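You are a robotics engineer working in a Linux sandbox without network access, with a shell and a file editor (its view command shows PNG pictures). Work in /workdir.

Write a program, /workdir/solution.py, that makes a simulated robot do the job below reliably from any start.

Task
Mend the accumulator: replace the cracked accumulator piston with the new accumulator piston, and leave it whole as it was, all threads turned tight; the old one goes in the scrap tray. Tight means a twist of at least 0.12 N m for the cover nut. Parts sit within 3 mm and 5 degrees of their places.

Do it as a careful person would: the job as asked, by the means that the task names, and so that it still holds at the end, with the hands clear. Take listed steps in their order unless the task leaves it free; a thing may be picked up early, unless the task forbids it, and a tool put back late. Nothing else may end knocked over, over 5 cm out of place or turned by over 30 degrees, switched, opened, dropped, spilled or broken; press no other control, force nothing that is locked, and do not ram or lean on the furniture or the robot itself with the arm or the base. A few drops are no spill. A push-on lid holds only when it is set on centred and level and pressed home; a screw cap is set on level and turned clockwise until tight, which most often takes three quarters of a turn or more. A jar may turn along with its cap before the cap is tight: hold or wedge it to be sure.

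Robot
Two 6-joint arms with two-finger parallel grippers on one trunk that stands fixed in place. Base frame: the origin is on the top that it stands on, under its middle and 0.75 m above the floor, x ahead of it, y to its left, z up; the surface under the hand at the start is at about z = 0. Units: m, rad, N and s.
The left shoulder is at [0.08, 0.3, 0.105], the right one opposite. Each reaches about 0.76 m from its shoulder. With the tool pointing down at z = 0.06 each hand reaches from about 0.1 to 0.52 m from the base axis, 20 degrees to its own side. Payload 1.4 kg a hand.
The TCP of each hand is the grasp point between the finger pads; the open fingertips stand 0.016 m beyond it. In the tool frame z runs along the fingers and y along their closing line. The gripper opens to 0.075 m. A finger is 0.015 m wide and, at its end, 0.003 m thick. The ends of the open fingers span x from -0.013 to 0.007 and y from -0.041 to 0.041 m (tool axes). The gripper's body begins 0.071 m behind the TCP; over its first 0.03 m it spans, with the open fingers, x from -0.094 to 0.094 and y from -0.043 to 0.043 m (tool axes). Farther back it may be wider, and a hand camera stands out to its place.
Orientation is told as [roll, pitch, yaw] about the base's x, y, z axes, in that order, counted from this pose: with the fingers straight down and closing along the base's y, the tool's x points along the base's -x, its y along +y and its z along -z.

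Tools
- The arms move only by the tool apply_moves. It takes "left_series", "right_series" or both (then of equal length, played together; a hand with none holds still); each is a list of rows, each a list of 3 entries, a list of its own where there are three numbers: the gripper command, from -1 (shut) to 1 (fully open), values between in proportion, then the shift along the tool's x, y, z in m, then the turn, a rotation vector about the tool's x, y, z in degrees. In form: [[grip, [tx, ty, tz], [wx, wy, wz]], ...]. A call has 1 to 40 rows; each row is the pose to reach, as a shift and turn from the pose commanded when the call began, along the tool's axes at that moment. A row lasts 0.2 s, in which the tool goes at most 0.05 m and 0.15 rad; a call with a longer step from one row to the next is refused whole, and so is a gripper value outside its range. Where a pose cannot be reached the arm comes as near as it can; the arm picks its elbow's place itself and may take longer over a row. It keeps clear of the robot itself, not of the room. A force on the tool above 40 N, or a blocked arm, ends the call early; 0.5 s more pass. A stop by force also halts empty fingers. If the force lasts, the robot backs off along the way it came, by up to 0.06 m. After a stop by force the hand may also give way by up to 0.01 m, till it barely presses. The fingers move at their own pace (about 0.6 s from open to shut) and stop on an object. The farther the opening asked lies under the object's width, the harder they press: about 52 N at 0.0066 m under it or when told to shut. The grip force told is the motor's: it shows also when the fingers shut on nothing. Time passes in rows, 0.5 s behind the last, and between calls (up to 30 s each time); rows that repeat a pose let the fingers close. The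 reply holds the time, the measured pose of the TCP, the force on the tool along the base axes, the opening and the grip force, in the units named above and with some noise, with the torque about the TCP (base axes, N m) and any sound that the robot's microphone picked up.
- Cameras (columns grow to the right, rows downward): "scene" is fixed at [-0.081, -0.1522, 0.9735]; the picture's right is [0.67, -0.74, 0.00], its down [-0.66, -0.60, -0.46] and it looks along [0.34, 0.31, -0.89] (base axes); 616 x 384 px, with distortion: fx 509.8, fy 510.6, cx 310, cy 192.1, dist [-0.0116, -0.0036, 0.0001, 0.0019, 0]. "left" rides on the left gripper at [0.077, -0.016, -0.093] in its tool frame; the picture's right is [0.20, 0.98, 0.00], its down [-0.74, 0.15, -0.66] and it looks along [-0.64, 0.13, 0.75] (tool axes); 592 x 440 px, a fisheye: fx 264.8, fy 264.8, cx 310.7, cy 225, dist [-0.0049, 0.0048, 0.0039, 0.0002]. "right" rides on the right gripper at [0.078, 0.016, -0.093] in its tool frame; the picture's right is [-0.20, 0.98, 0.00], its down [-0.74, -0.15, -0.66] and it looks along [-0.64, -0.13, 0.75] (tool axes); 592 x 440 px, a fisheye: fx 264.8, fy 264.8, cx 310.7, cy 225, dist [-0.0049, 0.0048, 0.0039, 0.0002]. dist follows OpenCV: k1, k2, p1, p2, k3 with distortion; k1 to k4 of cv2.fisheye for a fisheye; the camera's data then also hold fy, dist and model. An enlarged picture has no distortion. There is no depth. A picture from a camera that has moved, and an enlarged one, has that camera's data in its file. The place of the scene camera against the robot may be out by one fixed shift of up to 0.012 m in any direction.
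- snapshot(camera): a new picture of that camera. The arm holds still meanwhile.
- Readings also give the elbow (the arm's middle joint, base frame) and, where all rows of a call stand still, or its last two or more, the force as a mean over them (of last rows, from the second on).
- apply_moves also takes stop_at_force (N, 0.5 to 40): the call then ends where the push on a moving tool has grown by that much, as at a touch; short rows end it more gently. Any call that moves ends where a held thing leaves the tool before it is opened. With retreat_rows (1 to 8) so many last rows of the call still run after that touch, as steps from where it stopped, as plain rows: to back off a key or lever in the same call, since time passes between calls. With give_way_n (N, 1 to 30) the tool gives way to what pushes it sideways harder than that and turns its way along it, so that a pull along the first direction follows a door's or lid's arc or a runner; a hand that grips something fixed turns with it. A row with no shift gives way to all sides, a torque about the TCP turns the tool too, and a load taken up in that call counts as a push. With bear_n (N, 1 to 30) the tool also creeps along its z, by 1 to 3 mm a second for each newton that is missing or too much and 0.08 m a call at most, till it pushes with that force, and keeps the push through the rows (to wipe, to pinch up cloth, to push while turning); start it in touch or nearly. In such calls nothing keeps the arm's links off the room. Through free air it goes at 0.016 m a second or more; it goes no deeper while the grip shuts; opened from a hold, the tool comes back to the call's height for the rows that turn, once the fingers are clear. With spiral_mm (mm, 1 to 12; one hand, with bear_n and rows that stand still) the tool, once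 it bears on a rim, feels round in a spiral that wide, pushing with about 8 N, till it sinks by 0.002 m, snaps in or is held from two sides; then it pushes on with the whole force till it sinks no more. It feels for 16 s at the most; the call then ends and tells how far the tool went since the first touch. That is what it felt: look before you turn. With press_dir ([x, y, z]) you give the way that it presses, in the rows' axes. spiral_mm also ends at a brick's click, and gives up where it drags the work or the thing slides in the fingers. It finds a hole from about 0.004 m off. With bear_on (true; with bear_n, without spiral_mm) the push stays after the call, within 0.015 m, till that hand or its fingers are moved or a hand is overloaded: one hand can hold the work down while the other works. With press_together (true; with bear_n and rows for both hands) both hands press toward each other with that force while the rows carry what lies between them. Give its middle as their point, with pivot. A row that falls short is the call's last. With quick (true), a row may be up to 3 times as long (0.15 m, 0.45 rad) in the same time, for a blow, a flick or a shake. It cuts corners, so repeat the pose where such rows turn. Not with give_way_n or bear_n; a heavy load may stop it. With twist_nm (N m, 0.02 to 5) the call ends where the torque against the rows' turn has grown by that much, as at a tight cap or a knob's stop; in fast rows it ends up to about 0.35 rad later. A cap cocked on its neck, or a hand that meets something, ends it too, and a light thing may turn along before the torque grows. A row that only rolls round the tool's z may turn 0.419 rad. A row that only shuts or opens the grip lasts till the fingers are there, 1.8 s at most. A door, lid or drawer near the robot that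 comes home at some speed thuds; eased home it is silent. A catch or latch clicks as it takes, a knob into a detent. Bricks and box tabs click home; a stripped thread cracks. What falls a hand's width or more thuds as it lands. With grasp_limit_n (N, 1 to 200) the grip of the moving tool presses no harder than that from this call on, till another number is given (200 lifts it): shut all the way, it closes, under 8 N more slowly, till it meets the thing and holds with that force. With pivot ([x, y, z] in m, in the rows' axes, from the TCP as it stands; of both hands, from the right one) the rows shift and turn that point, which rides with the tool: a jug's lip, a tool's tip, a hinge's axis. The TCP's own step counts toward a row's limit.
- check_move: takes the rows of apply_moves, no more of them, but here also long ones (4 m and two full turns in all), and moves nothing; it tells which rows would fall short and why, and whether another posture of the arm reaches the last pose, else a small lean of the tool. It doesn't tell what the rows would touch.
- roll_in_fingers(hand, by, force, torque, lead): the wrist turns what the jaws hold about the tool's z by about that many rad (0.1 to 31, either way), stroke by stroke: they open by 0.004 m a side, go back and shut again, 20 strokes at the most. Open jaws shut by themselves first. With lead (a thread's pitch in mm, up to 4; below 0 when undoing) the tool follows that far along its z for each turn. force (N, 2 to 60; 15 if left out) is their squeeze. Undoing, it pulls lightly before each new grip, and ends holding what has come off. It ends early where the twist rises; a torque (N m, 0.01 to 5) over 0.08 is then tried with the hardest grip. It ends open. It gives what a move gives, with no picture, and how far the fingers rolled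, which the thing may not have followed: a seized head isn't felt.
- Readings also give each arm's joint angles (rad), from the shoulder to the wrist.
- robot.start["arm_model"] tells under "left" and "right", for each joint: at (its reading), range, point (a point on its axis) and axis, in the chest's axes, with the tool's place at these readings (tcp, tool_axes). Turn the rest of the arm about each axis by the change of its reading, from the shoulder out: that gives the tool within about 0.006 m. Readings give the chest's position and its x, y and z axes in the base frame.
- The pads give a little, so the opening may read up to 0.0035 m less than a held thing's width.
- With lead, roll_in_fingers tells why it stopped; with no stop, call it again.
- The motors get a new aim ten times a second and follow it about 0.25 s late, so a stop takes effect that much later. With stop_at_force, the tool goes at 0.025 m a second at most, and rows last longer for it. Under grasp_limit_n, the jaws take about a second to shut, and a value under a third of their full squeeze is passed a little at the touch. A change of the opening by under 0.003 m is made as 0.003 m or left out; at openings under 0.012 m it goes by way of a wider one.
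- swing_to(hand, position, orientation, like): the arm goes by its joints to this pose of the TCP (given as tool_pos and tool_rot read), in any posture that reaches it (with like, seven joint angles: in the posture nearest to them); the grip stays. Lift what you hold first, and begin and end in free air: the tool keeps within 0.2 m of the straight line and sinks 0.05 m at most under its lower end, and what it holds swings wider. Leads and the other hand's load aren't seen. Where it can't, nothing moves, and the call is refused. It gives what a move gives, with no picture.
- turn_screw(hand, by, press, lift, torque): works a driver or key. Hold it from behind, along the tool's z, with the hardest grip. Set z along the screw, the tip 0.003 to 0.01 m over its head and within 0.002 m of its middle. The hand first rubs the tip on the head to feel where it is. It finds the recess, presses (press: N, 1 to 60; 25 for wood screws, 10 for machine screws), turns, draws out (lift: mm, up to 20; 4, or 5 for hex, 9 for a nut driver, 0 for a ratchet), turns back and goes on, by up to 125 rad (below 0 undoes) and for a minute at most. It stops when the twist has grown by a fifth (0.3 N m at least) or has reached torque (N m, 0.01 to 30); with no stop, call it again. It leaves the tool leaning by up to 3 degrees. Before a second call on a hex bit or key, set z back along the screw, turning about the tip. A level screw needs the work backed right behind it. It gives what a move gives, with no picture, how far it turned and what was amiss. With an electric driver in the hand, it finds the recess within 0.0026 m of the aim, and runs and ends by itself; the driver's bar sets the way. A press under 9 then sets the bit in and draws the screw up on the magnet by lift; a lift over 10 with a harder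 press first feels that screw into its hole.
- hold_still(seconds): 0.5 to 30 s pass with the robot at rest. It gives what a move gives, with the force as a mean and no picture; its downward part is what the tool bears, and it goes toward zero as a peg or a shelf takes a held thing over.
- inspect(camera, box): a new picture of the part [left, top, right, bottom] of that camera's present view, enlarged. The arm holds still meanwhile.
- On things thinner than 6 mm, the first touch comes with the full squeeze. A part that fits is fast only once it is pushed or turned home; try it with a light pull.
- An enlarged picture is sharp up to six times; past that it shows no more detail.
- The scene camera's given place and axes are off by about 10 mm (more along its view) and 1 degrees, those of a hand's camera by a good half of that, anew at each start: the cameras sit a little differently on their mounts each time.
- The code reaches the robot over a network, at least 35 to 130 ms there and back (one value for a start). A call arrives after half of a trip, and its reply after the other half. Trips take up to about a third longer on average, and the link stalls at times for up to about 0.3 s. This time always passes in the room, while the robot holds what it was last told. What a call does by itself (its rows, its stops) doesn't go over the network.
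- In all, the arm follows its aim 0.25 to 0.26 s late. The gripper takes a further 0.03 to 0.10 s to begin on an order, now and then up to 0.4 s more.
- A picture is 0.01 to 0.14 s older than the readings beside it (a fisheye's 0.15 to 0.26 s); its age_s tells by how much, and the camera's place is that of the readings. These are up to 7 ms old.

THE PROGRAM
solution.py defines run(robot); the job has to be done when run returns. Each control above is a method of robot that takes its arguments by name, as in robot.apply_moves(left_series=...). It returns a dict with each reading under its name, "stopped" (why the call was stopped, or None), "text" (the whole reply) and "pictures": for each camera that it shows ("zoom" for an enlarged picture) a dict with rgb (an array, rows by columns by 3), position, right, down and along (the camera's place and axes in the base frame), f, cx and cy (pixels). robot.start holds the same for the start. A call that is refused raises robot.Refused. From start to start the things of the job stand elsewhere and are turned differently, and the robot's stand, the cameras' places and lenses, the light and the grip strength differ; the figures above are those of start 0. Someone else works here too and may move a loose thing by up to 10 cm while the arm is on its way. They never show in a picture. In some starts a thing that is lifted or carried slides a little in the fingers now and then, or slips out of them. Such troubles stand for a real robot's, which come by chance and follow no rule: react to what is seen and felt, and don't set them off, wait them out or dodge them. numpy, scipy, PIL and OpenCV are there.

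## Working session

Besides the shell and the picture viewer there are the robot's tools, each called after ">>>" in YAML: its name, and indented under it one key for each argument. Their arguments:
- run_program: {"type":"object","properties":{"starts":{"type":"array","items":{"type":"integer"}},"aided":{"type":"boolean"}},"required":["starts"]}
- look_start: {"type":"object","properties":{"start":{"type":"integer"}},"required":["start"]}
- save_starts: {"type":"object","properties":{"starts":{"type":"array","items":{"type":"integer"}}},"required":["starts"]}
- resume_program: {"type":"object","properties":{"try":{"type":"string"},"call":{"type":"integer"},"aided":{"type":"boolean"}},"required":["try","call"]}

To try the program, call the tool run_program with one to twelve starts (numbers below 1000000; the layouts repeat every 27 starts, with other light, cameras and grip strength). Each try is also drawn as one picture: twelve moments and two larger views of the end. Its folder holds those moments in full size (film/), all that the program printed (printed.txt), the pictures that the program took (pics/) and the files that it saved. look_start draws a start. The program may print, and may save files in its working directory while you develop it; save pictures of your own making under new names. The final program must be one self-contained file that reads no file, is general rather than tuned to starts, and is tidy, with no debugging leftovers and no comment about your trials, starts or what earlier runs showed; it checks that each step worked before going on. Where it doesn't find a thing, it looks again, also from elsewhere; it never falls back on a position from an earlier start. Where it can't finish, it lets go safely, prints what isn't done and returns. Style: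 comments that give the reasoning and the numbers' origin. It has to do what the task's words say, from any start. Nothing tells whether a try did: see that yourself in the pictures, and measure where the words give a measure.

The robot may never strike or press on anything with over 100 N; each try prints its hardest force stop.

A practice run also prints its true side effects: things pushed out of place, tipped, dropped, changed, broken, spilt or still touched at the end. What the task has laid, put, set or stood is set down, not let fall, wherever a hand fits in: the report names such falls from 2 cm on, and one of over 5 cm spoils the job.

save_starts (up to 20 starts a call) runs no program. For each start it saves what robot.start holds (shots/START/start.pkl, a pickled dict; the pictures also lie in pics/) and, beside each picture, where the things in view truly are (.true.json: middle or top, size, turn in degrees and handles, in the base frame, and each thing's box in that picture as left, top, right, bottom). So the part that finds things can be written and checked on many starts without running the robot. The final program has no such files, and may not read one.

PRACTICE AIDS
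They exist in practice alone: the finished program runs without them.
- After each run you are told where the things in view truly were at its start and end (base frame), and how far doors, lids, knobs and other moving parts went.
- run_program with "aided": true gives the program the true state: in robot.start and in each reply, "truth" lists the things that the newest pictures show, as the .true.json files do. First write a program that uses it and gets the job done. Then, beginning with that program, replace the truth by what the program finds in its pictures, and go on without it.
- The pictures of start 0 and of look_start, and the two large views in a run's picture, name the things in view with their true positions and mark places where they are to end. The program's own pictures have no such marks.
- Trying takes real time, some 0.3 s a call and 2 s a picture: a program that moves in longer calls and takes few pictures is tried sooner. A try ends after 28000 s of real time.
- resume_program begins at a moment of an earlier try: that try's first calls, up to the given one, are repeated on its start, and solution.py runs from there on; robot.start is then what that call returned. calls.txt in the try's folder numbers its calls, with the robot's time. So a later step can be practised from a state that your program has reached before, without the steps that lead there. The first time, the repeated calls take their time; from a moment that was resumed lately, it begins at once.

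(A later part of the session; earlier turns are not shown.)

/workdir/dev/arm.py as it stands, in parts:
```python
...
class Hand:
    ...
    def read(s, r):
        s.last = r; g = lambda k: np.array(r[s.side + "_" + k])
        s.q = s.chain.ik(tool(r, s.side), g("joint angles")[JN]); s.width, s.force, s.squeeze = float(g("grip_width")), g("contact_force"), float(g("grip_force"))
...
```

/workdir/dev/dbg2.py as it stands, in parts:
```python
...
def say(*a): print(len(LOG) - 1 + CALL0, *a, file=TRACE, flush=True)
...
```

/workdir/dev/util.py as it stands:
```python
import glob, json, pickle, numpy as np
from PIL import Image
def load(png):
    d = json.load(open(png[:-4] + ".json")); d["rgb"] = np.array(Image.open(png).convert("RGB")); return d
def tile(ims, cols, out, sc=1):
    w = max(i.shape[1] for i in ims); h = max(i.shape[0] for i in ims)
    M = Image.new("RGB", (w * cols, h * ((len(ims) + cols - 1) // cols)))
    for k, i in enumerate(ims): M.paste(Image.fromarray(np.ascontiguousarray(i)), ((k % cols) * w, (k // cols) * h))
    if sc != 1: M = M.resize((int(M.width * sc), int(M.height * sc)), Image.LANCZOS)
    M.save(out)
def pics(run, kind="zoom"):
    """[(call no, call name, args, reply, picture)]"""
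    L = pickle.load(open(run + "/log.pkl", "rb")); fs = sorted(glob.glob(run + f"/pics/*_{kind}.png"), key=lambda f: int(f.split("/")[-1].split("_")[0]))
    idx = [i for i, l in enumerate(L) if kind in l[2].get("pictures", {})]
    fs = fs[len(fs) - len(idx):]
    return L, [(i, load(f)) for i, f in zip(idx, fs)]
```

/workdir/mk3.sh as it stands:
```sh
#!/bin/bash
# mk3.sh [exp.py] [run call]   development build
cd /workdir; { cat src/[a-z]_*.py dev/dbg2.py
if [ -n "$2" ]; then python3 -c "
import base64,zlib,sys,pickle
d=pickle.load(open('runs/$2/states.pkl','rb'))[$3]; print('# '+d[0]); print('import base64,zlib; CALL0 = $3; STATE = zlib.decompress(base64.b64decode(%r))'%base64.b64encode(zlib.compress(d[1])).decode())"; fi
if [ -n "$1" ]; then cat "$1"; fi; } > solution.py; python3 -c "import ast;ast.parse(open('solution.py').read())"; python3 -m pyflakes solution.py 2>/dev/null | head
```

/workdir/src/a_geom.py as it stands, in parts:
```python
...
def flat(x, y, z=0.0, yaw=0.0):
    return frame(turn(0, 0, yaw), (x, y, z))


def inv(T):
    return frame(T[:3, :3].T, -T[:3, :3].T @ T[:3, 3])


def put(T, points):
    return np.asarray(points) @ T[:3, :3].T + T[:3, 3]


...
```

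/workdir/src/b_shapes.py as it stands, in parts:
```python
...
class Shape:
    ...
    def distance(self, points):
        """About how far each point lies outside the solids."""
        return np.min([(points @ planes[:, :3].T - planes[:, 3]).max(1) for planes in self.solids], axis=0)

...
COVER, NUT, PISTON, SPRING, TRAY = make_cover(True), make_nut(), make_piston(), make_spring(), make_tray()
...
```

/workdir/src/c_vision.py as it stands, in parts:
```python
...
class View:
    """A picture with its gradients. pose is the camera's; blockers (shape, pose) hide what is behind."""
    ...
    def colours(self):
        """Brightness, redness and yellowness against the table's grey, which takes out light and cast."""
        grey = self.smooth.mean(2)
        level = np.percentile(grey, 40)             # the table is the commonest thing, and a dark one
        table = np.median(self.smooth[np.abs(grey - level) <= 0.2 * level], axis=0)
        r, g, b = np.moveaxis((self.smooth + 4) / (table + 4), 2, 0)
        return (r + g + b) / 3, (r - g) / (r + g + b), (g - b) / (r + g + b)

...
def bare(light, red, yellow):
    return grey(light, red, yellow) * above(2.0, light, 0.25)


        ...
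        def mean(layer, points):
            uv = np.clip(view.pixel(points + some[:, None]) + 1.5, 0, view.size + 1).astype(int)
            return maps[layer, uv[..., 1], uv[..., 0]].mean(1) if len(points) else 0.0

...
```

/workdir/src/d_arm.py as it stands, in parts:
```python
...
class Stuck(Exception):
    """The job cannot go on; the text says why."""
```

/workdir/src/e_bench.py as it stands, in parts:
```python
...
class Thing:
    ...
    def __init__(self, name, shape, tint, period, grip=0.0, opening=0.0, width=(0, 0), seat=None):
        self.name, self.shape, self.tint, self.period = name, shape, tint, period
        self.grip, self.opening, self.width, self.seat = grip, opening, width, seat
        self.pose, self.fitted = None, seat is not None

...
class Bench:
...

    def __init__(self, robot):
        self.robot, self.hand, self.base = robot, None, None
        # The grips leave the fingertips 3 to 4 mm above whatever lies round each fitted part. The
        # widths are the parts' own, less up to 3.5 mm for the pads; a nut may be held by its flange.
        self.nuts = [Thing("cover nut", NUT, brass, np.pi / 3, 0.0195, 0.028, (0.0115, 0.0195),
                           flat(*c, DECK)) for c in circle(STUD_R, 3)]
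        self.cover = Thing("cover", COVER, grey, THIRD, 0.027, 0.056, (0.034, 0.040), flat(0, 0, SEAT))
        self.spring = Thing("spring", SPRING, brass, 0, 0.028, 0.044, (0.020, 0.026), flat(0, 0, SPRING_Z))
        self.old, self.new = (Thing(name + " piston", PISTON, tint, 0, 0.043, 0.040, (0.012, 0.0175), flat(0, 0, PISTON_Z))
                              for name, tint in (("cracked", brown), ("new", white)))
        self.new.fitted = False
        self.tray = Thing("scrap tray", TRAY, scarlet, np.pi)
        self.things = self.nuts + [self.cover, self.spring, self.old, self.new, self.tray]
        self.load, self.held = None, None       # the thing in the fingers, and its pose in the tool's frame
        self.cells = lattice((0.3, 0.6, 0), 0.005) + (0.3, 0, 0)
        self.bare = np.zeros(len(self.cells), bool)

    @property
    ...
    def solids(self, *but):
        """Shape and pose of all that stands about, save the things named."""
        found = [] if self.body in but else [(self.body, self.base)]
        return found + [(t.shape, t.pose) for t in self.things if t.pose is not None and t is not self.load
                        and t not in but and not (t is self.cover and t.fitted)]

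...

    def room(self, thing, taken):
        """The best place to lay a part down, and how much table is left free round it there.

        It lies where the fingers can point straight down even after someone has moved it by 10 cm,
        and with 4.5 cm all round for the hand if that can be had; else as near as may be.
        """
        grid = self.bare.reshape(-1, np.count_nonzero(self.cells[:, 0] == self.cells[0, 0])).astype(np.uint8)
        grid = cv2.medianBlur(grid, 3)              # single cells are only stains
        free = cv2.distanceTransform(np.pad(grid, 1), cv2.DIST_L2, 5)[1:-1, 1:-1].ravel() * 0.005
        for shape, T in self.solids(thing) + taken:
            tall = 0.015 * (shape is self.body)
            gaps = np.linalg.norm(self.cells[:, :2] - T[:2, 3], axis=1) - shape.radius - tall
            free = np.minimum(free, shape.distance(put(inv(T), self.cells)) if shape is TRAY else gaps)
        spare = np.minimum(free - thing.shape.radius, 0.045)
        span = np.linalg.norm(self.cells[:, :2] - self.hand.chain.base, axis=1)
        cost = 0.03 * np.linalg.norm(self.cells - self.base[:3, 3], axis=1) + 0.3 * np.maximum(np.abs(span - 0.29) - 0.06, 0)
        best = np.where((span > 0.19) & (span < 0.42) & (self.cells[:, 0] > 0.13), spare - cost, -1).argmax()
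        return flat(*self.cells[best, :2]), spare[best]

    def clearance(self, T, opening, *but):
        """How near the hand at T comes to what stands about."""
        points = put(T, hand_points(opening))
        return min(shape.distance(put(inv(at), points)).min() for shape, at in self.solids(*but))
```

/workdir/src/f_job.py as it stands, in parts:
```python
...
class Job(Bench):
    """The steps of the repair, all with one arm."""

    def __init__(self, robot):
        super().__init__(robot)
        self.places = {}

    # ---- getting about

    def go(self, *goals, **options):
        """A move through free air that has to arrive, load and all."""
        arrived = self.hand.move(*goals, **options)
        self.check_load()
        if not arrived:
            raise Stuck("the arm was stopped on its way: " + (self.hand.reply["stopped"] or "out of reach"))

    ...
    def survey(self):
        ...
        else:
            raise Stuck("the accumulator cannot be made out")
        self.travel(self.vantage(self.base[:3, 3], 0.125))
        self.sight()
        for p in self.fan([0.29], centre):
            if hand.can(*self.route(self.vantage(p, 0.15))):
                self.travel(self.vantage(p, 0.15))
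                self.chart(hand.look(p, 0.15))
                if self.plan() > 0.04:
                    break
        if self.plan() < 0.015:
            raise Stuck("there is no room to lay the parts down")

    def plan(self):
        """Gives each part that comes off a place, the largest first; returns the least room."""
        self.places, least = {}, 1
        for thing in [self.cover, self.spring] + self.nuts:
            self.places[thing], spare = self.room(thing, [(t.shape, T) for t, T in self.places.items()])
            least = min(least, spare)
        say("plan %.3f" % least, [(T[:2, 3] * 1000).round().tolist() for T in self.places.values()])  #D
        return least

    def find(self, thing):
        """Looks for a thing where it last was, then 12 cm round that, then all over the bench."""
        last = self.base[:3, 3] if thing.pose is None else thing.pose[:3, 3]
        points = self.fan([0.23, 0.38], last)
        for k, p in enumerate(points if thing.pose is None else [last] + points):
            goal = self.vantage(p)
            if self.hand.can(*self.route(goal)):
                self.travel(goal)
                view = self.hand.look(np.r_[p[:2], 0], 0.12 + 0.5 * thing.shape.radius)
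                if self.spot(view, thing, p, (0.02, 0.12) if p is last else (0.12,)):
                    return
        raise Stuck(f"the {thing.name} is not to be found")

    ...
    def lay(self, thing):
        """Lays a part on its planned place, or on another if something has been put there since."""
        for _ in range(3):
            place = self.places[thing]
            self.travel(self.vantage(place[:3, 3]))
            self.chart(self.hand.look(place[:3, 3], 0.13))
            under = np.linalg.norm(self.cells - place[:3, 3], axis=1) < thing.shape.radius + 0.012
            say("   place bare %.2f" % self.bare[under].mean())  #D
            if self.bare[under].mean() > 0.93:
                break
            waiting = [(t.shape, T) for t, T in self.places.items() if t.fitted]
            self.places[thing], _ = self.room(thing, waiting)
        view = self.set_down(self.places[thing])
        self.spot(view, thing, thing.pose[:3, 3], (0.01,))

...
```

```bash
cd /workdir && cat dev/dbg2.py dev/e16.py dev/lib.py; ls runs/020_start19 runs/020_start19/pics; cat runs/020_start19/calls.txt | cut -c1-150
```

```text
# ---- development aids
import pickle, traceback, time as _time
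np.set_printoptions(precision=4, suppress=True, linewidth=160)
LOG, TRACE, CALL0 = [], open("trace.txt", "w"), 0
def mm(T): return " ".join("%.1f" % x for x in np.r_[T[:3, 3] * 1000, np.degrees(gap(T)[3:])])
def say(*a): print(len(LOG) - 1 + CALL0, *a, file=TRACE, flush=True)
def note(tag, rating, T):
    say("     ", tag, "%.2f" % rating, mm(T)); LOG[-1][2].setdefault("notes", []).append((tag, rating, T))
def freeze(job):
    robot = job.robot; job.robot = None; h = job.hand
    if h: h.robot = None; keep = h.reply; h.reply = {k: v for k, v in keep.items() if k != "pictures"}
    def enc(o):
        if isinstance(o, Shape): return ("#shape", [k for k in ("NUT", "COVER", "SPRING", "PISTON", "TRAY") if globals()[k] is o][0])
        if callable(o): return ("#shape", o.__name__)
        if isinstance(o, Thing): return ("#thing", job.things.index(o))
        if isinstance(o, (Hand, Chain)): return ("#obj", type(o).__name__, enc(o.__dict__))
        if isinstance(o, dict): return ("#dict", [(enc(k), np.zeros(v.shape[:2] + (0,)) if isinstance(k, str) and k == "rgb" else enc(v)) for k, v in o.items()])
        if isinstance(o, list): return [enc(x) for x in o]
        return o
    out = pickle.dumps((enc({k: v for k, v in job.__dict__.items() if k != "cells"}), [enc(t.__dict__) for t in job.things]))
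    job.robot = robot
    if h: h.robot = robot; h.reply = keep
    return out
def thaw(robot, data):
    job = Job(robot); state, things = pickle.loads(data); T = list(job.things)
    def dec(o):
        if isinstance(o, tuple) and o and isinstance(o[0], str) and o[0][0] == "#":
            if o[0] == "#shape": return globals()[o[1]]
            if o[0] == "#thing": return T[o[1]]
            if o[0] == "#dict": return {dec(k): dec(v) for k, v in o[1]}
            x = globals()[o[1]].__new__(globals()[o[1]]); x.__dict__.update(dec(o[2])); return x
        if isinstance(o, list): return [dec(x) for x in o]
        return o
    for t, d in zip(T, things):
        d = dec(d); t.__dict__.update({k: v for k, v in d.items() if k not in ("grip", "opening", "width", "tint", "shape")})
    job.__dict__.update(dec(state)); job.robot = robot
    if job.hand: job.hand.robot = robot
    return job
STATES = {}
def stage(tag, job):
    t = next((l[2]["time"] for l in LOG[::-1] if "time" in l[2]), 0)
    say("==", tag, "t", t); STATES[len(LOG) - 1 + CALL0] = (tag, freeze(job)); pickle.dump(STATES, open("states.pkl", "wb"))
class Rec:
    def __init__(s, r):
        s._r = r; s.start = r.start; s.Refused = r.Refused; LOG.append(("start", {}, s._strip(r.start))); s.last = {}
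    def _strip(s, d):
        return {k: ({c: {a: b for a, b in p.items() if a != "rgb"} for c, p in v.items()} if k == "pictures" else v) for k, v in d.items()}
    def __getattr__(s, n):
        def f(**kw):
            try:
                r = getattr(s._r, n)(**kw)
            except s.Refused as e:
                LOG.append((n, kw, {"refused": str(e)})); say("   !! refused", n, e); raise
            LOG.append((n, kw, s._strip(r)))
            for l in r["text"].split("\n"):
                if any(k in l for k in ("out of reach", "stopped", "sound", "heard", "fall short")) or (n == "swing_to" and ":" not in l[:22]): say("   !!", l[:170])
            ts = [t for t in r.get("truth") or [] if "centre" in t and any(k in t["name"] for k in ("accumulator", "nut", "narrow", "tray"))]
            new = {(t["name"], tuple(t["centre"]), t["yaw"], t["tilt"]) for t in ts}
            if n == "inspect":
                for k in sorted(new - set(s.last)): say("         true", k[0], (np.array(k[1]) * 1000).round().astype(int).tolist(), k[2], k[3]); s.last[k] = 1
            return r
        return f
_look = Hand.look
def _look2(self, at, radius):
    v = _look(self, at, radius); LOG[-1][2].update(view=v.pose, hand=self.pose, width=self.width); return v
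Hand.look = _look2
_run = run
def run(robot):
    try:
        main(Rec(robot))
    except Exception:
        print(traceback.format_exc()[-900:]); say(traceback.format_exc())
    finally:
        pickle.dump(LOG, open("log.pkl", "wb")); TRACE.close()
def main(robot): _run(robot)
def main(robot):
    job = Job(robot); job.survey(); stage("surveyed", job)
    h = job.hand; h.adrift = True; a = h.pose; h.settle(); say(mm(inv(a) @ h.pose)); say(h.reply["text"][:300]); h.reach(a); say(mm(inv(a) @ h.pose), h.sag)
import sys, glob; sys.path.insert(0,'/workdir/dev')
from util import *
for f in sorted(glob.glob('/workdir/src/[a-d]_*.py')): exec(open(f).read())
np.set_printoptions(precision=4, suppress=True, linewidth=170)
def mm(T): return (T[:3, 3] * 1000).round(1).tolist() + np.degrees(gap(T)[3:]).round(1).tolist()
def draw(view, items, scale=1.5, crop=None):
    im = cv2.resize(view.rgb, None, fx=scale, fy=scale, interpolation=cv2.INTER_CUBIC)
    for shape, T, col in items:
        P, D = shape.edges(put(inv(T), view.pose[:3, 3]))
        for u in view.pixel(put(T, P)):
            if np.abs(u).max() < 5000: cv2.circle(im, tuple((((u + .5) * scale - .5) * 16).astype(int).tolist()), 14, col, -1, cv2.LINE_AA, 4)
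    if crop is not None:
        u, r = (np.array(crop[0]) * scale).astype(int), int(crop[1] * scale); im = np.pad(im, ((r, r), (r, r), (0, 0)))[u[1]:u[1] + 2 * r, u[0]:u[0] + 2 * r]
    return im
def last_reading(L, i, side='left'):
    while side + '_tool_pos' not in L[i][2]: i -= 1
    return L[i][2]
def chain_of(start, side='left'): return Chain(pickle.load(open(f'/workdir/shots/{start}/start.pkl','rb')), side)
def pose_at(ch, L, i, offset, side='left'):
    r = last_reading(L, i, side); return ch.tool(ch.joints(read_tool(r, side), np.array(r[side + '_joint angles'])[JOINTS]) + offset), r[side + '_grip_width']
runs/020_start19:
calls.txt
film
film.png
log.pkl
pics
printed.txt
solution.py
trace.txt

runs/020_start19/pics:
000_left.json
000_left.png
000_right.json
000_right.png
000_scene.json
000_scene.png
001_scene.json
001_scene.png
005_zoom.json
005_zoom.png
007_zoom.json
007_zoom.png
009_zoom.json
009_zoom.png
013_zoom.json
013_zoom.png
016_zoom.json
016_zoom.png
019_zoom.json
019_zoom.png
023_zoom.json
023_zoom.png
026_zoom.json
026_zoom.png
030_zoom.json
030_zoom.png
033_zoom.json
033_zoom.png
1 0.1 s snapshot
2 18.0 s apply_moves
3 19.8 s apply_moves
4 19.9 s inspect
5 20.9 s apply_moves
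6 21.0 s inspect
7 22.0 s apply_moves
8 22.1 s inspect
9 25.3 s apply_moves
10 29.3 s apply_moves
11 29.3 s inspect
12 32.9 s apply_moves
13 33.0 s inspect
14 33.5 s check_move
15 35.9 s apply_moves
16 35.9 s inspect
17 36.2 s check_move
18 39.0 s apply_moves
19 39.1 s inspect
20 39.3 s check_move
21 43.1 s apply_moves
22 43.2 s inspect
23 43.5 s check_move
24 46.3 s apply_moves
25 46.3 s inspect
26 46.6 s check_move
27 49.4 s apply_moves
28 49.5 s inspect
```

```bash
cd /workdir && cat > dev/c1.py <<'E'
exec(open('/workdir/dev/lib.py').read())
run=sys.argv[1]
L=pickle.load(open(f'runs/{run}/log.pkl','rb'))
P=pics(run)
print(type(P), list(P)[:20] if hasattr(P,'keys') else len(P))
E
python3 dev/c1.py 020_start19; cat dev/util.py
```

```text
import glob, json, pickle, numpy as np
from PIL import Image
def load(png):
    d = json.load(open(png[:-4] + ".json")); d["rgb"] = np.array(Image.open(png).convert("RGB")); return d
def tile(ims, cols, out, sc=1):
    w = max(i.shape[1] for i in ims); h = max(i.shape[0] for i in ims)
    M = Image.new("RGB", (w * cols, h * ((len(ims) + cols - 1) // cols)))
    for k, i in enumerate(ims): M.paste(Image.fromarray(np.ascontiguousarray(i)), ((k % cols) * w, (k // cols) * h))
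    if sc != 1: M = M.resize((int(M.width * sc), int(M.height * sc)), Image.LANCZOS)
    M.save(out)
def pics(run, kind="zoom"):
    """[(call no, call name, args, reply, picture)]"""
    L = pickle.load(open(run + "/log.pkl", "rb")); fs = sorted(glob.glob(run + f"/pics/*_{kind}.png"), key=lambda f: int(f.split("/")[-1].split("_")[0]))
    idx = [i for i, l in enumerate(L) if kind in l[2].get("pictures", {})]
    fs = fs[len(fs) - len(idx):]
    return L, [(i, load(f)) for i, f in zip(idx, fs)]Traceback (most recent call last):
  File "/workdir/dev/c1.py", line 4, in <module>
    P=pics(run)
  File "/workdir/dev/util.py", line 13, in pics
    L = pickle.load(open(run + "/log.pkl", "rb")); fs = sorted(glob.glob(run + f"/pics/*_{kind}.png"), key=lambda f: int(f.split("/")[-1].split("_")[0]))
                    ~~~~^^^^^^^^^^^^^^^^^^^^^^^^
FileNotFoundError: [Errno 2] No such file or directory: '020_start19/log.pkl'
```

View /workdir/runs/020_start19/pics/001_scene.png

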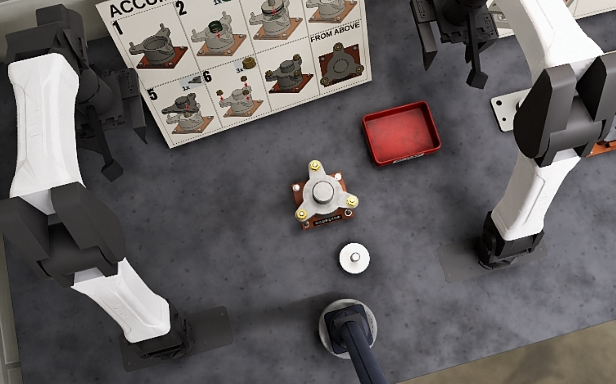

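```bash
cd /workdir && cat > dev/c1.py <<'E'
exec(open('/workdir/dev/lib.py').read())
run='runs/'+sys.argv[1]
L,P=pics(run)
ims=[]
for i,p in P[5:]:
    v=View(p,L[i][2]['view'])
    edges = cv2.blur(np.sqrt((v.gx ** 2 + v.gy ** 2).mean(2)), (7, 7))
    b=bare(*v.colours())
    im=v.rgb.copy()
    m=np.zeros_like(im); m[...,0]=(b<=0.5)*255; m[...,2]=(edges>=0.035)*255
    ims+= [im,(0.5*im+0.5*m).astype(np.uint8)]
tile(ims,4,'v/c1.png',0.6)
E
python3 dev/c1.py 020_start19
```

```text
(no output)
```

View /workdir/v/c1.png

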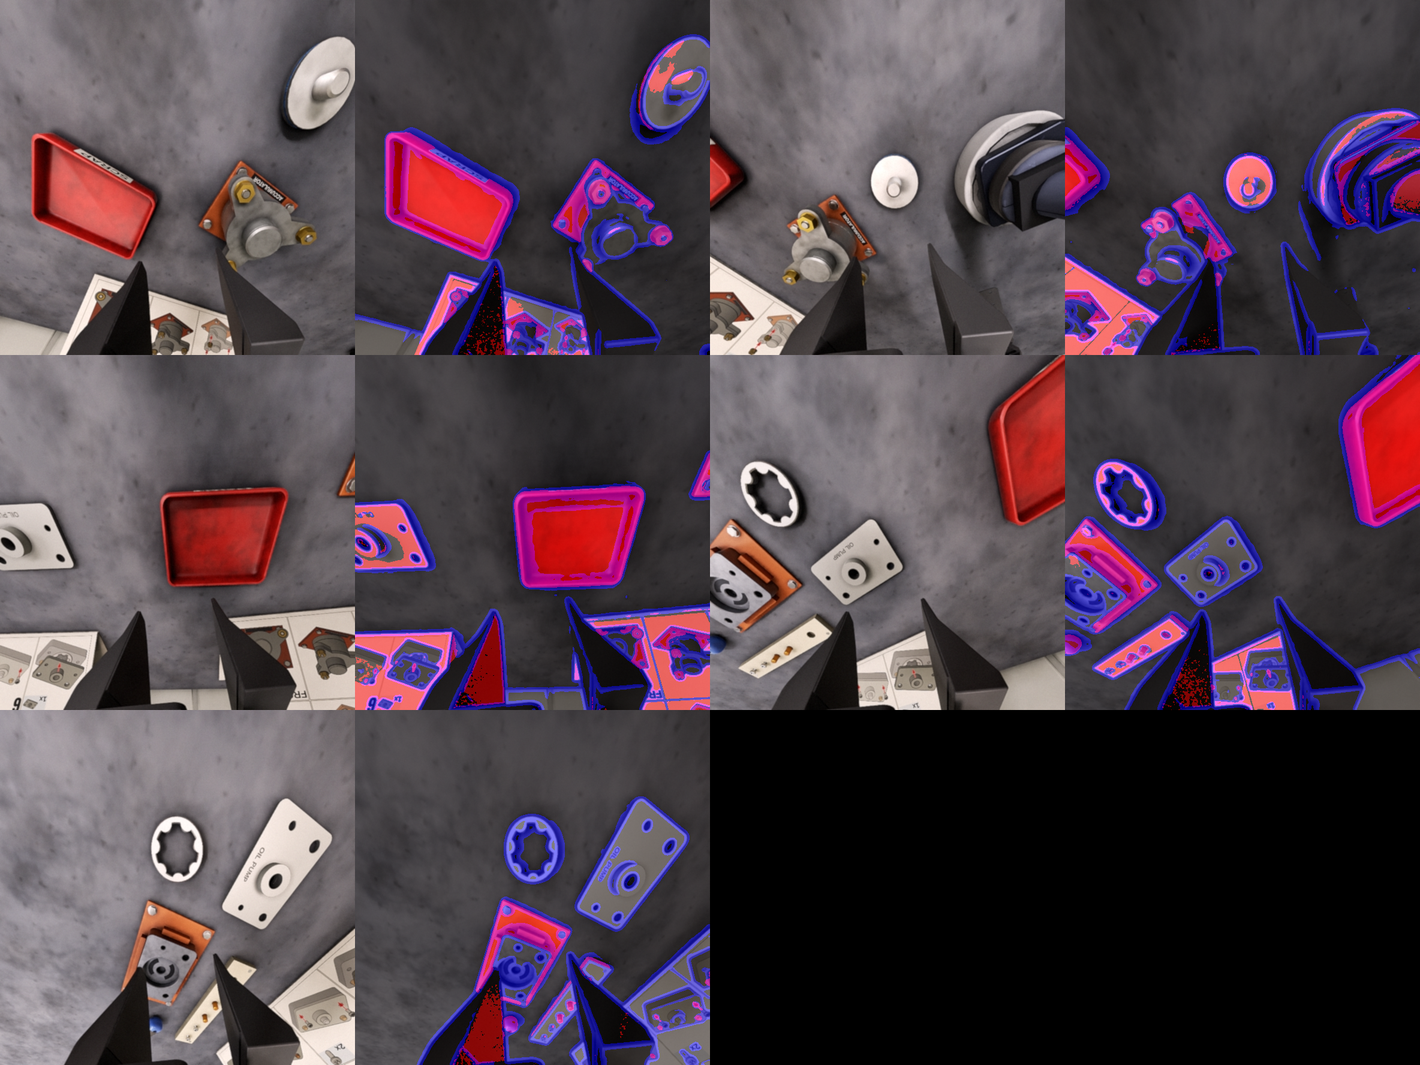

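```bash
cd /workdir && python3 - <<'E'
import re
p='src/e_bench.py'; s=open(p).read()
a=s.index('    def room(self, thing, taken):'); b=s.index('    def clearance(')
s=s[:a]+'''    def room(self, thing, taken, margin):
        """A place to lay a part down, with that margin round it and the fingers; None if there is none.

        It lies near the accumulator, and if it can where the fingers still point straight down after
        someone has moved the part by 10 cm.
        """
        grid = self.bare.reshape(-1, np.count_nonzero(self.cells[:, 0] == self.cells[0, 0])).astype(np.uint8)
        grid = cv2.medianBlur(grid, 3)              # single cells are only stains
        free = cv2.distanceTransform(np.pad(grid, 1), cv2.DIST_L2, 5)[1:-1, 1:-1].ravel() * 0.005
        for shape, T in self.solids(thing) + taken:
            tall = 0.015 * (shape is self.body)
            gaps = np.linalg.norm(self.cells[:, :2] - T[:2, 3], axis=1) - shape.radius - tall
            free = np.minimum(free, shape.distance(put(inv(T), self.cells)) if shape is TRAY else gaps)
        span = np.linalg.norm(self.cells[:, :2] - self.hand.chain.base, axis=1)
        fits = (free >= max(thing.shape.radius, 0.028) + margin) & (span > 0.18) & (span < 0.42) & (self.cells[:, 0] > 0.12)
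        cost = np.linalg.norm(self.cells - self.base[:3, 3], axis=1) + 8 * np.maximum(np.abs(span - 0.29) - 0.05, 0)
        return flat(*self.cells[np.where(fits, cost, 9).argmin(), :2]) if fits.any() else None

    def plan(self, things):
        """Gives these parts their places, the largest first, with as wide a margin as can be had; returns it."""
        for margin in (0.035, 0.028, 0.021, 0.015, 0.010, 0.005):
            places = {}
            for thing in sorted(things, key=lambda t: -t.shape.radius):
                places[thing] = self.room(thing, [(t.shape, T) for t, T in places.items()], margin)
                if places[thing] is None:
                    break
            else:
                self.places.update(places)
                say("plan %.3f" % margin, [(T[:2, 3] * 1000).round().tolist() for T in places.values()])  #D
                return margin
        return 0

'''+s[b:]
s=s.replace("        self.bare = np.zeros(len(self.cells), bool)\n","        self.bare, self.places = np.zeros(len(self.cells), bool), {}\n")
open(p,'w').write(s)
p='src/f_job.py'; s=open(p).read()
a=s.index('    def __init__(self, robot):'); b=s.index('    # ---- getting about')
s=s[:a]+s[b:]
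a=s.index('    def plan(self):'); b=s.index('    def find(self, thing):')
s=s[:a]+s[b:]
s=s.replace('''                if self.plan() > 0.04:
                    break
        if self.plan() < 0.015:
''','''                if self.plan(self.nuts + [self.cover, self.spring]) > 0.025:
                    break
        if not self.places:
''')
s=s.replace('''            waiting = [(t.shape, T) for t, T in self.places.items() if t.fitted]
            self.places[thing], _ = self.room(thing, waiting)
''','''            if not self.plan([t for t in self.places if t.fitted or t is thing]):
                raise Stuck(f"there is no room for the {thing.name}")
''')
open(p,'w').write(s)
E
./mk3.sh
```

```text
(no output)
```

>>> run_program:
  starts: [14,19,0,5]
  aided: true

```text
start 14: the program ran to its end; ended at 91 s after 47 calls; force stops 0; side effects: none; picture: runs/021_start14/film.png
truly, at the start (base frame, m): new accumulator piston middle [0.125, -0.01, 0.022], turned 149.0 degrees; accumulator cover middle [0.298, 0.03, 0.067], turned -90.0 degrees; cover nut middle [0.338, 0.03, 0.065], turned -90.0 degrees; cover nut middle [0.258, 0.076, 0.065], turned -90.0 degrees; cover nut middle [0.259, -0.016, 0.065], turned -90.0 degrees; scrap tray top [0.332, -0.112, 0.004], turned 47.0 degrees; pump cover middle [0.36, -0.4, 0.012], turned -90.0 degrees; scrap tray middle [0.332, -0.112, 0.014], turned 47.0 degrees; outer rotor middle [0.25, -0.425, 0.006], turned -90.0 degrees; inner rotor middle [0.415, 0.55, 0.028], turned -92.0 degrees; pump body middle [0.285, -0.57, 0.018], turned -90.0 degrees; leaflet middle [0.565, 0.019, 0.133], turned -97.0 degrees; pump dowel middle [0.405, -0.605, 0.017], turned -90.0 degrees; leaflet middle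 [0.614, -0.57, 0.133], turned -90.0 degrees; pump dowel middle [0.405, -0.645, 0.017], turned -90.0 degrees; pump screw middle [0.405, -0.685, 0.014], turned -90.0 degrees
truly, at the end (base frame, m): new accumulator piston middle [0.125, -0.01, 0.022], turned 149.0 degrees; accumulator cover middle [0.298, 0.03, 0.067], turned -90.0 degrees; cover nut middle [0.338, 0.03, 0.066], turned 88.0 degrees; cover nut middle [0.258, 0.076, 0.065], turned -90.0 degrees; cover nut middle [0.259, -0.016, 0.065], turned -90.0 degrees; scrap tray top [0.332, -0.112, 0.004], turned 47.0 degrees; outer rotor middle [0.25, -0.425, 0.006], turned -90.0 degrees; pump cover middle [0.36, -0.4, 0.012], turned -90.0 degrees; pump body middle [0.285, -0.57, 0.018], turned -90.0 degrees; inner rotor middle [0.415, 0.55, 0.028], turned -92.0 degrees; pump dowel middle [0.405, -0.605, 0.017], turned -90.0 degrees; scrap tray middle [0.332, -0.112, 0.014], turned 47.0 degrees; pump dowel middle [0.405, -0.645, 0.017], turned -90.0 degrees; leaflet middle [0.614, -0.57, 0.133], turned -90.0 degrees; cross screwdriver middle [0.29, -0.795, 0.015], turned -110.0 degrees
Stopped while undoing a cover nut: the accumulator cannot be made out. Not done: undoing a cover nut; undoing a cover nut; undoing a cover nut; taking off the cover; taking out the spring; scrapping the cracked piston; fitting the new piston; fitting the spring; fitting the cover; tightening a cover nut; tightening a cover nut; tightening a cover nut

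start 19: the program ran to its end; ended at 799 s after 549 calls; force stops 0; side effects: accumulator cover is still touched; picture: runs/021_start19/film.png
truly, at the start (base frame, m): new accumulator piston middle [0.114, -0.047, 0.022], turned -13.0 degrees; accumulator cover middle [0.248, -0.02, 0.067], turned -90.0 degrees; cover nut middle [0.288, -0.02, 0.065], turned -90.0 degrees; cover nut middle [0.208, 0.026, 0.065], turned -90.0 degrees; cover nut middle [0.209, -0.066, 0.065], turned -90.0 degrees; scrap tray top [0.32, -0.2, 0.004], turned -90.0 degrees; scrap tray middle [0.32, -0.2, 0.014], turned -90.0 degrees; pump cover middle [0.31, -0.45, 0.012], turned -90.0 degrees; inner rotor middle [0.365, 0.5, 0.028], turned -92.0 degrees; leaflet middle [0.524, 0.036, 0.133], turned -85.0 degrees; outer rotor middle [0.2, -0.475, 0.006], turned -90.0 degrees; leaflet middle [0.564, -0.62, 0.133], turned -90.0 degrees; pump dowel middle [0.355, -0.655, 0.017], turned -90.0 degrees; pump body middle [0.235, -0.62, 0.018], turned -90.0 degrees; pump dowel middle [0.355, -0.695, 0.017], turned -90.0 degrees
truly, at the end (base frame, m): new accumulator piston middle [0.235, -0.02, 0.05], turned -31.0 degrees; narrow spring middle [0.214, -0.023, 0.063], turned -55.0 degrees; accumulator cover middle [0.227, -0.415, 0.197], turned -175.0 degrees; cover nut middle [0.291, -0.309, 0.006], turned -37.0 degrees; cover nut middle [0.156, -0.111, 0.006], turned -3.0 degrees; cover nut middle [0.337, -0.079, 0.006], turned 2.0 degrees; cracked accumulator piston middle [0.322, -0.2, 0.026], turned -126.0 degrees; scrap tray top [0.32, -0.2, 0.004], turned -90.0 degrees; outer rotor middle [0.2, -0.475, 0.006], turned -90.0 degrees; pump cover middle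 [0.31, -0.45, 0.012], turned -90.0 degrees; inner rotor middle [0.365, 0.5, 0.028], turned -92.0 degrees; pump body middle [0.235, -0.62, 0.018], turned -90.0 degrees; scrap tray middle [0.32, -0.2, 0.014], turned -90.0 degrees; leaflet middle [0.564, -0.62, 0.133], turned -90.0 degrees
Stopped while fitting the cover: the accumulator cannot be made out. Not done: fitting the cover; tightening a cover nut; tightening a cover nut; tightening a cover nut

start 0: the program ran to its end; ended at 94 s after 53 calls; force stops 0; side effects: none; picture: runs/021_start0/film.png
truly, at the start (base frame, m): new accumulator piston middle [0.131, 0.0, 0.022], turned -3.0 degrees; accumulator cover middle [0.248, 0.13, 0.067], turned -90.0 degrees; cover nut middle [0.288, 0.13, 0.065], turned -90.0 degrees; cover nut middle [0.208, 0.176, 0.065], turned -90.0 degrees; cover nut middle [0.209, 0.084, 0.065], turned -90.0 degrees; scrap tray top [0.258, -0.073, 0.004], turned -5.0 degrees; pump cover middle [0.31, -0.3, 0.012], turned -90.0 degrees; leaflet middle [0.526, 0.196, 0.133], turned -92.0 degrees; outer rotor middle [0.2, -0.325, 0.006], turned -90.0 degrees; pump dowel middle [0.355, -0.505, 0.017], turned -90.0 degrees; leaflet middle [0.564, -0.47, 0.133], turned -90.0 degrees; pump body middle [0.235, -0.47, 0.018], turned -90.0 degrees; pump dowel middle [0.355, -0.545, 0.017], turned -90.0 degrees; scrap tray middle [0.258, -0.073, 0.014], turned -5.0 degrees; pump screw middle [0.355, -0.585, 0.014], turned -90.0 degrees; pump screw middle [0.355, -0.625, 0.014], turned -90.0 degrees
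truly, at the end (base frame, m): new accumulator piston middle [0.131, 0.0, 0.022], turned -3.0 degrees; accumulator cover middle [0.248, 0.13, 0.067], turned -90.0 degrees; cover nut middle [0.288, 0.13, 0.066], turned -93.0 degrees; cover nut middle [0.208, 0.176, 0.065], turned -90.0 degrees; cover nut middle [0.208, 0.084, 0.065], turned -90.0 degrees; scrap tray top [0.258, -0.073, 0.004], turned -5.0 degrees; pump body middle [0.235, -0.47, 0.018], turned -90.0 degrees; outer rotor middle [0.2, -0.325, 0.006], turned -90.0 degrees; pump cover middle [0.31, -0.3, 0.012], turned -90.0 degrees; pump dowel middle [0.355, -0.505, 0.017], turned -90.0 degrees; pump dowel middle [0.355, -0.545, 0.017], turned -90.0 degrees; inner rotor middle [0.365, 0.65, 0.028], turned -92.0 degrees; cross screwdriver middle [0.24, -0.695, 0.015], turned -110.0 degrees; leaflet middle [0.564, -0.47, 0.133], turned -90.0 degrees; leaflet middle [0.526, 0.196, 0.133], turned -92.0 degrees; scrap tray middle [0.258, -0.073, 0.014], turned -5.0 degrees
Stopped while undoing a cover nut: the accumulator cannot be made out. Not done: undoing a cover nut; undoing a cover nut; undoing a cover nut; taking off the cover; taking out the spring; scrapping the cracked piston; fitting the new piston; fitting the spring; fitting the cover; tightening a cover nut; tightening a cover nut; tightening a cover nut

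start 5: the program ran to its end; ended at 65 s after 34 calls; force stops 0; side effects: none; picture: runs/021_start5/film.png
truly, at the start (base frame, m): new accumulator piston middle [0.213, 0.318, 0.022], turned 35.0 degrees; accumulator cover middle [0.198, 0.18, 0.067], turned -90.0 degrees; cover nut middle [0.238, 0.18, 0.065], turned -90.0 degrees; cover nut middle [0.158, 0.226, 0.065], turned -90.0 degrees; cover nut middle [0.159, 0.134, 0.065], turned -90.0 degrees; scrap tray top [0.27, 0.0, 0.004], turned -90.0 degrees; leaflet middle [0.514, -0.42, 0.133], turned -90.0 degrees; pump cover middle [0.26, -0.25, 0.012], turned -90.0 degrees; leaflet middle [0.456, 0.179, 0.133], turned -90.0 degrees; pump dowel middle [0.305, -0.455, 0.017], turned -90.0 degrees; pump dowel middle [0.305, -0.495, 0.017], turned -90.0 degrees; pump body middle [0.185, -0.42, 0.018], turned -90.0 degrees; outer rotor middle [0.15, -0.275, 0.006], turned -90.0 degrees; pump screw middle [0.305, -0.535, 0.014], turned -90.0 degrees; pump screw middle [0.305, -0.575, 0.014], turned -90.0 degrees; scrap tray middle [0.27, 0.0, 0.014], turned -90.0 degrees
truly, at the end (base frame, m): new accumulator piston middle [0.213, 0.318, 0.022], turned 35.0 degrees; accumulator cover middle [0.198, 0.18, 0.067], turned -90.0 degrees; cover nut middle [0.238, 0.18, 0.065], turned -90.0 degrees; cover nut middle [0.158, 0.226, 0.065], turned -90.0 degrees; cover nut middle [0.159, 0.134, 0.065], turned -90.0 degrees; scrap tray top [0.27, 0.0, 0.004], turned -90.0 degrees; pump body middle [0.185, -0.42, 0.018], turned -90.0 degrees; pump dowel middle [0.305, -0.455, 0.017], turned -90.0 degrees; pump dowel middle [0.305, -0.495, 0.017], turned -90.0 degrees; pump screw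 middle [0.305, -0.535, 0.014], turned -90.0 degrees; outer rotor middle [0.15, -0.275, 0.006], turned -90.0 degrees; pump cover middle [0.26, -0.25, 0.012], turned -90.0 degrees; pump screw middle [0.305, -0.575, 0.014], turned -90.0 degrees; leaflet middle [0.514, -0.42, 0.133], turned -90.0 degrees; cross screwdriver middle [0.19, -0.645, 0.015], turned -110.0 degrees; leaflet middle [0.456, 0.179, 0.133], turned -90.0 degrees
Stopped while undoing a cover nut: the accumulator cannot be made out. Not done: undoing a cover nut; undoing a cover nut; undoing a cover nut; taking off the cover; taking out the spring; scrapping the cracked piston; fitting the new piston; fitting the spring; fitting the cover; tightening a cover nut; tightening a cover nut; tightening a cover nut
```

```bash
cd /workdir; for s in 14 0 5; do echo "--- $s"; grep -v "true" runs/021_start$s/trace.txt | tail -22; done
```

```text
--- 14
12 anchor 0.70 -14.9 -47.9 4.4 -3.7 -3.1 1.0
12    offsets [-0.033  0.007  0.017  0.059  0.01  -0.036 -0.025 -0.016  0.013] 279.5 40.4 0.0 0.0 0.0 0.5
14       sight 0.69 0.4 -3.3 0.5 -0.3 -0.0 0.2
17 plan 0.015 [[300.0, 200.0], [160.0, 75.0], [395.0, 255.0], [205.0, 140.0], [185.0, -50.0]]
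20 plan 0.015 [[300.0, 200.0], [160.0, 75.0], [395.0, 255.0], [205.0, 140.0], [190.0, -50.0]]
23 plan 0.035 [[355.0, 205.0], [140.0, 90.0], [300.0, 325.0], [370.0, 345.0], [380.0, 420.0]]
23 == take cover nut t 47.0
25    window [-76. 180.]
27       sight 0.56 1.1 1.1 -0.1 0.2 -0.3 0.1
27       seat cover nut 0.73 -0.1 -0.0 -0.2 0.0 0.0 0.2
29    shut cover nut 0.0142 51.3
33       sight 0.57 -0.9 -1.0 0.2 0.0 -0.1 -0.8
33       seat cover nut 0.72 -0.1 -0.1 0.5 -0.0 0.0 -1.6
35    shut cover nut 0.0152 50.6
39       sight 0.56 -0.8 -0.1 0.1 -0.0 0.2 0.1
39       seat cover nut 0.77 -0.1 -0.1 1.2 -0.0 -0.0 -3.2
41    shut cover nut 0.0142 50.6
45       sight 0.55 0.5 -0.3 -0.1 -0.0 -0.0 0.0
45       sight 0.55 0.5 -0.3 -0.1 -0.0 -0.1 0.0
46       sight 0.52 -0.9 -0.3 -0.1 0.1 0.2 1.0
46       sight 0.52 -1.0 -0.3 -0.2 0.1 0.2 1.0
47 == end t 91.3
--- 0
19 plan 0.005 [[345.0, 235.0], [135.0, 70.0], [270.0, 25.0], [335.0, 85.0], [310.0, 50.0]]
22 plan 0.021 [[310.0, 280.0], [360.0, 145.0], [300.0, 395.0], [380.0, 370.0], [355.0, 425.0]]
25 plan 0.035 [[300.0, 300.0], [265.0, 425.0], [345.0, 420.0], [225.0, 490.0], [305.0, 490.0]]
25 == take cover nut t 48.0
27    window [-83. 180.]
29       sight 0.57 0.7 0.5 -0.6 0.2 -0.2 -0.2
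29       seat cover nut 0.65 -0.1 -0.0 -0.2 0.0 0.0 0.7
31    shut cover nut 0.0072 51.6
34       sight 0.55 -0.1 -0.5 0.5 -0.2 0.2 0.0
34       seat cover nut 0.71 -0.1 -0.1 -0.3 0.0 -0.0 0.0
36    shut cover nut 0.0 38.1
39       sight 0.57 -0.4 0.2 0.2 0.1 0.1 0.0
39       seat cover nut 0.74 -0.0 0.1 0.3 -0.1 -0.0 0.9
41    shut cover nut 0.0175 52.1
45       sight 0.56 0.1 -0.4 -0.4 0.1 -0.2 -0.8
45       seat cover nut 0.73 -0.1 -0.2 0.2 -0.0 0.0 -1.6
47    shut cover nut 0.0175 52.4
51       sight 0.55 -0.3 -0.1 0.2 -0.1 -0.0 0.2
51       sight 0.55 -0.2 -0.1 0.3 -0.1 -0.1 0.2
52       sight 0.52 -1.5 -0.8 0.1 -0.0 0.3 1.2
52       sight 0.53 -1.4 -0.8 0.1 -0.1 0.2 1.2
53 == end t 93.9
--- 5
1 scene acc 0.77 188.2 174.4 -0.8 -0.0 0.0 0.9
1 scene scrap tray 0.93 273.7 -2.3 -1.1 -0.0 0.0 -88.7
1 scene new piston 0.77 211.5 309.2 -0.4 0.0 -0.0 0.0
8 calibrate 0.96 7.4 -2.5 -7.6 0.3 0.1 -0.1
11 anchor 0.73 -9.3 -3.1 -0.1 -1.4 0.6 2.6
11    offsets [ 0.016  0.007 -0.004  0.007  0.024 -0.02  -0.006  0.003  0.008] 181.9 177.3 0.0 0.0 0.0 1.4
13       sight 0.64 -0.1 0.1 -0.1 -0.1 0.0 0.1
19 plan 0.005 [[130.0, 35.0], [270.0, 105.0], [295.0, 160.0], [295.0, 205.0], [295.0, 250.0]]
22 plan 0.005 [[130.0, 35.0], [290.0, 140.0], [295.0, 195.0], [295.0, 240.0], [325.0, 110.0]]
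25 plan 0.021 [[265.0, 425.0], [310.0, 155.0], [155.0, 50.0], [305.0, 220.0], [300.0, 280.0]]
28 plan 0.035 [[255.0, 445.0], [125.0, 45.0], [295.0, 270.0], [155.0, 525.0], [380.0, 480.0]]
28 == take cover nut t 51.2
30    window [-84. 180.]
32       sight 0.55 1.6 1.5 0.4 0.5 0.0 -0.3
32       sight 0.55 1.6 1.5 0.4 0.5 0.0 -0.3
33       sight 0.53 1.6 1.5 0.5 0.5 -0.0 -0.3
33       sight 0.54 1.4 1.3 0.4 0.4 0.1 -0.3
34 == end t 64.7
```

```bash
cd /workdir && grep -n "" runs/021_start19/trace.txt | awk '/take cover nut/{n++} n<2' | grep -v true | cut -d: -f2- | head -90
```

```text
1 scene acc 0.81 234.9 -22.4 1.4 -0.0 -0.0 1.0
1 scene scrap tray 0.96 323.9 -205.7 0.3 0.0 -0.0 -89.5
1 scene new piston 0.96 110.3 -52.7 0.2 -0.0 -0.0 -0.0
8 calibrate 0.98 3.3 -5.1 4.3 -0.2 0.1 0.4
11 anchor 0.74 11.3 -11.6 1.9 -2.4 -0.5 1.3
11    offsets [-0.001  0.001 -0.    -0.03  -0.03   0.015  0.009  0.003  0.006] 244.2 -19.0 0.0 0.0 0.0 1.4
13       sight 0.68 0.2 -1.1 0.2 -0.4 0.0 0.1
25 plan 0.010 [[410.0, -340.0], [230.0, -140.0], [300.0, -310.0], [165.0, -110.0], [350.0, -80.0]]
28 plan 0.010 [[405.0, -340.0], [230.0, -140.0], [300.0, -310.0], [165.0, -110.0], [350.0, -80.0]]
28 == take cover nut t 51.6
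30    window [-109.  180.]
32       sight 0.60 -0.9 2.3 -2.3 0.4 -0.2 -0.2
32       seat cover nut 0.58 0.0 -0.0 -0.3 0.0 0.0 -0.5
34    shut cover nut 0.0173 58.5
38       sight 0.63 -1.1 2.2 0.8 -0.1 0.2 -1.8
38       seat cover nut 0.64 -0.1 0.0 0.6 0.0 0.0 -2.4
40    shut cover nut 0.0141 57.8
44       sight 0.60 0.2 0.7 0.0 0.2 0.0 0.1
44       seat cover nut 0.67 0.0 -0.2 0.3 0.0 0.0 -3.8
46    shut cover nut 0.0173 58.0
50       sight 0.58 0.2 0.5 -0.7 0.0 -0.0 -0.4
50       seat cover nut 0.67 -0.1 -0.0 1.6 0.0 0.0 -7.6
52    shut cover nut 0.0175 58.7
56       sight 0.57 -0.4 -0.6 0.4 -0.0 0.0 0.5
56       seat cover nut 0.63 0.0 -0.2 1.6 0.0 0.0 -8.1
58    shut cover nut 0.0175 57.6
62       sight 0.59 0.1 0.7 0.3 -0.1 0.1 -0.7
62       seat cover nut 0.70 -0.1 -0.1 2.9 0.1 -0.0 -9.1
64    shut cover nut 0.0175 58.0
68       sight 0.60 0.1 -0.6 -0.0 0.1 -0.1 0.7
68       seat cover nut 0.67 -0.0 0.0 3.5 0.0 -0.0 -9.0
70    shut cover nut 0.0175 57.7
74       sight 0.60 0.2 0.3 -0.0 0.0 0.1 -0.2
74       seat cover nut 0.74 0.1 -0.1 4.0 0.0 0.0 -9.5
76    shut cover nut 0.0141 58.0
80       sight 0.59 -0.5 -0.6 0.1 0.0 0.0 0.1
80       seat cover nut 0.70 0.0 -0.2 4.5 0.1 0.0 -3.3
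82    shut cover nut 0.0141 57.8
86       sight 0.59 0.1 -0.2 -0.1 -0.1 0.0 0.2
86       seat cover nut 0.72 -0.0 -0.1 5.1 0.0 0.0 -2.6
88    shut cover nut 0.0173 58.3
92       sight 0.61 0.4 0.8 0.3 0.0 -0.0 -0.7
92       seat cover nut 0.74 0.0 -0.2 5.7 0.0 0.0 -5.0
94    shut cover nut 0.0173 58.2
100       sight 0.58 -0.4 -1.2 0.1 0.0 -0.0 0.5
100       seat cover nut 0.79 0.0 -0.2 6.3 0.0 0.1 -5.6
102    shut cover nut 0.0143 58.3
108       sight 0.60 -0.3 -0.0 -0.3 -0.0 0.1 -0.1
108       seat cover nut 0.78 0.0 -0.2 6.8 0.0 0.0 -4.6
110    shut cover nut 0.0143 58.2
113 == put cover nut t 193.2
115    place bare 1.00
118       held cover nut 0.57 -1.8 0.2 18.7 -0.6 -0.3 -58.6
120    set down 0.004 short 3.0 [0.1, -0.8, 6.1]
121    set down 0.009 short 8.0 [-0.2, 0.7, 9.0]
125       spot cover nut 10 0.91 298.0 -310.6 -1.9 -0.3 0.5 56.5
```

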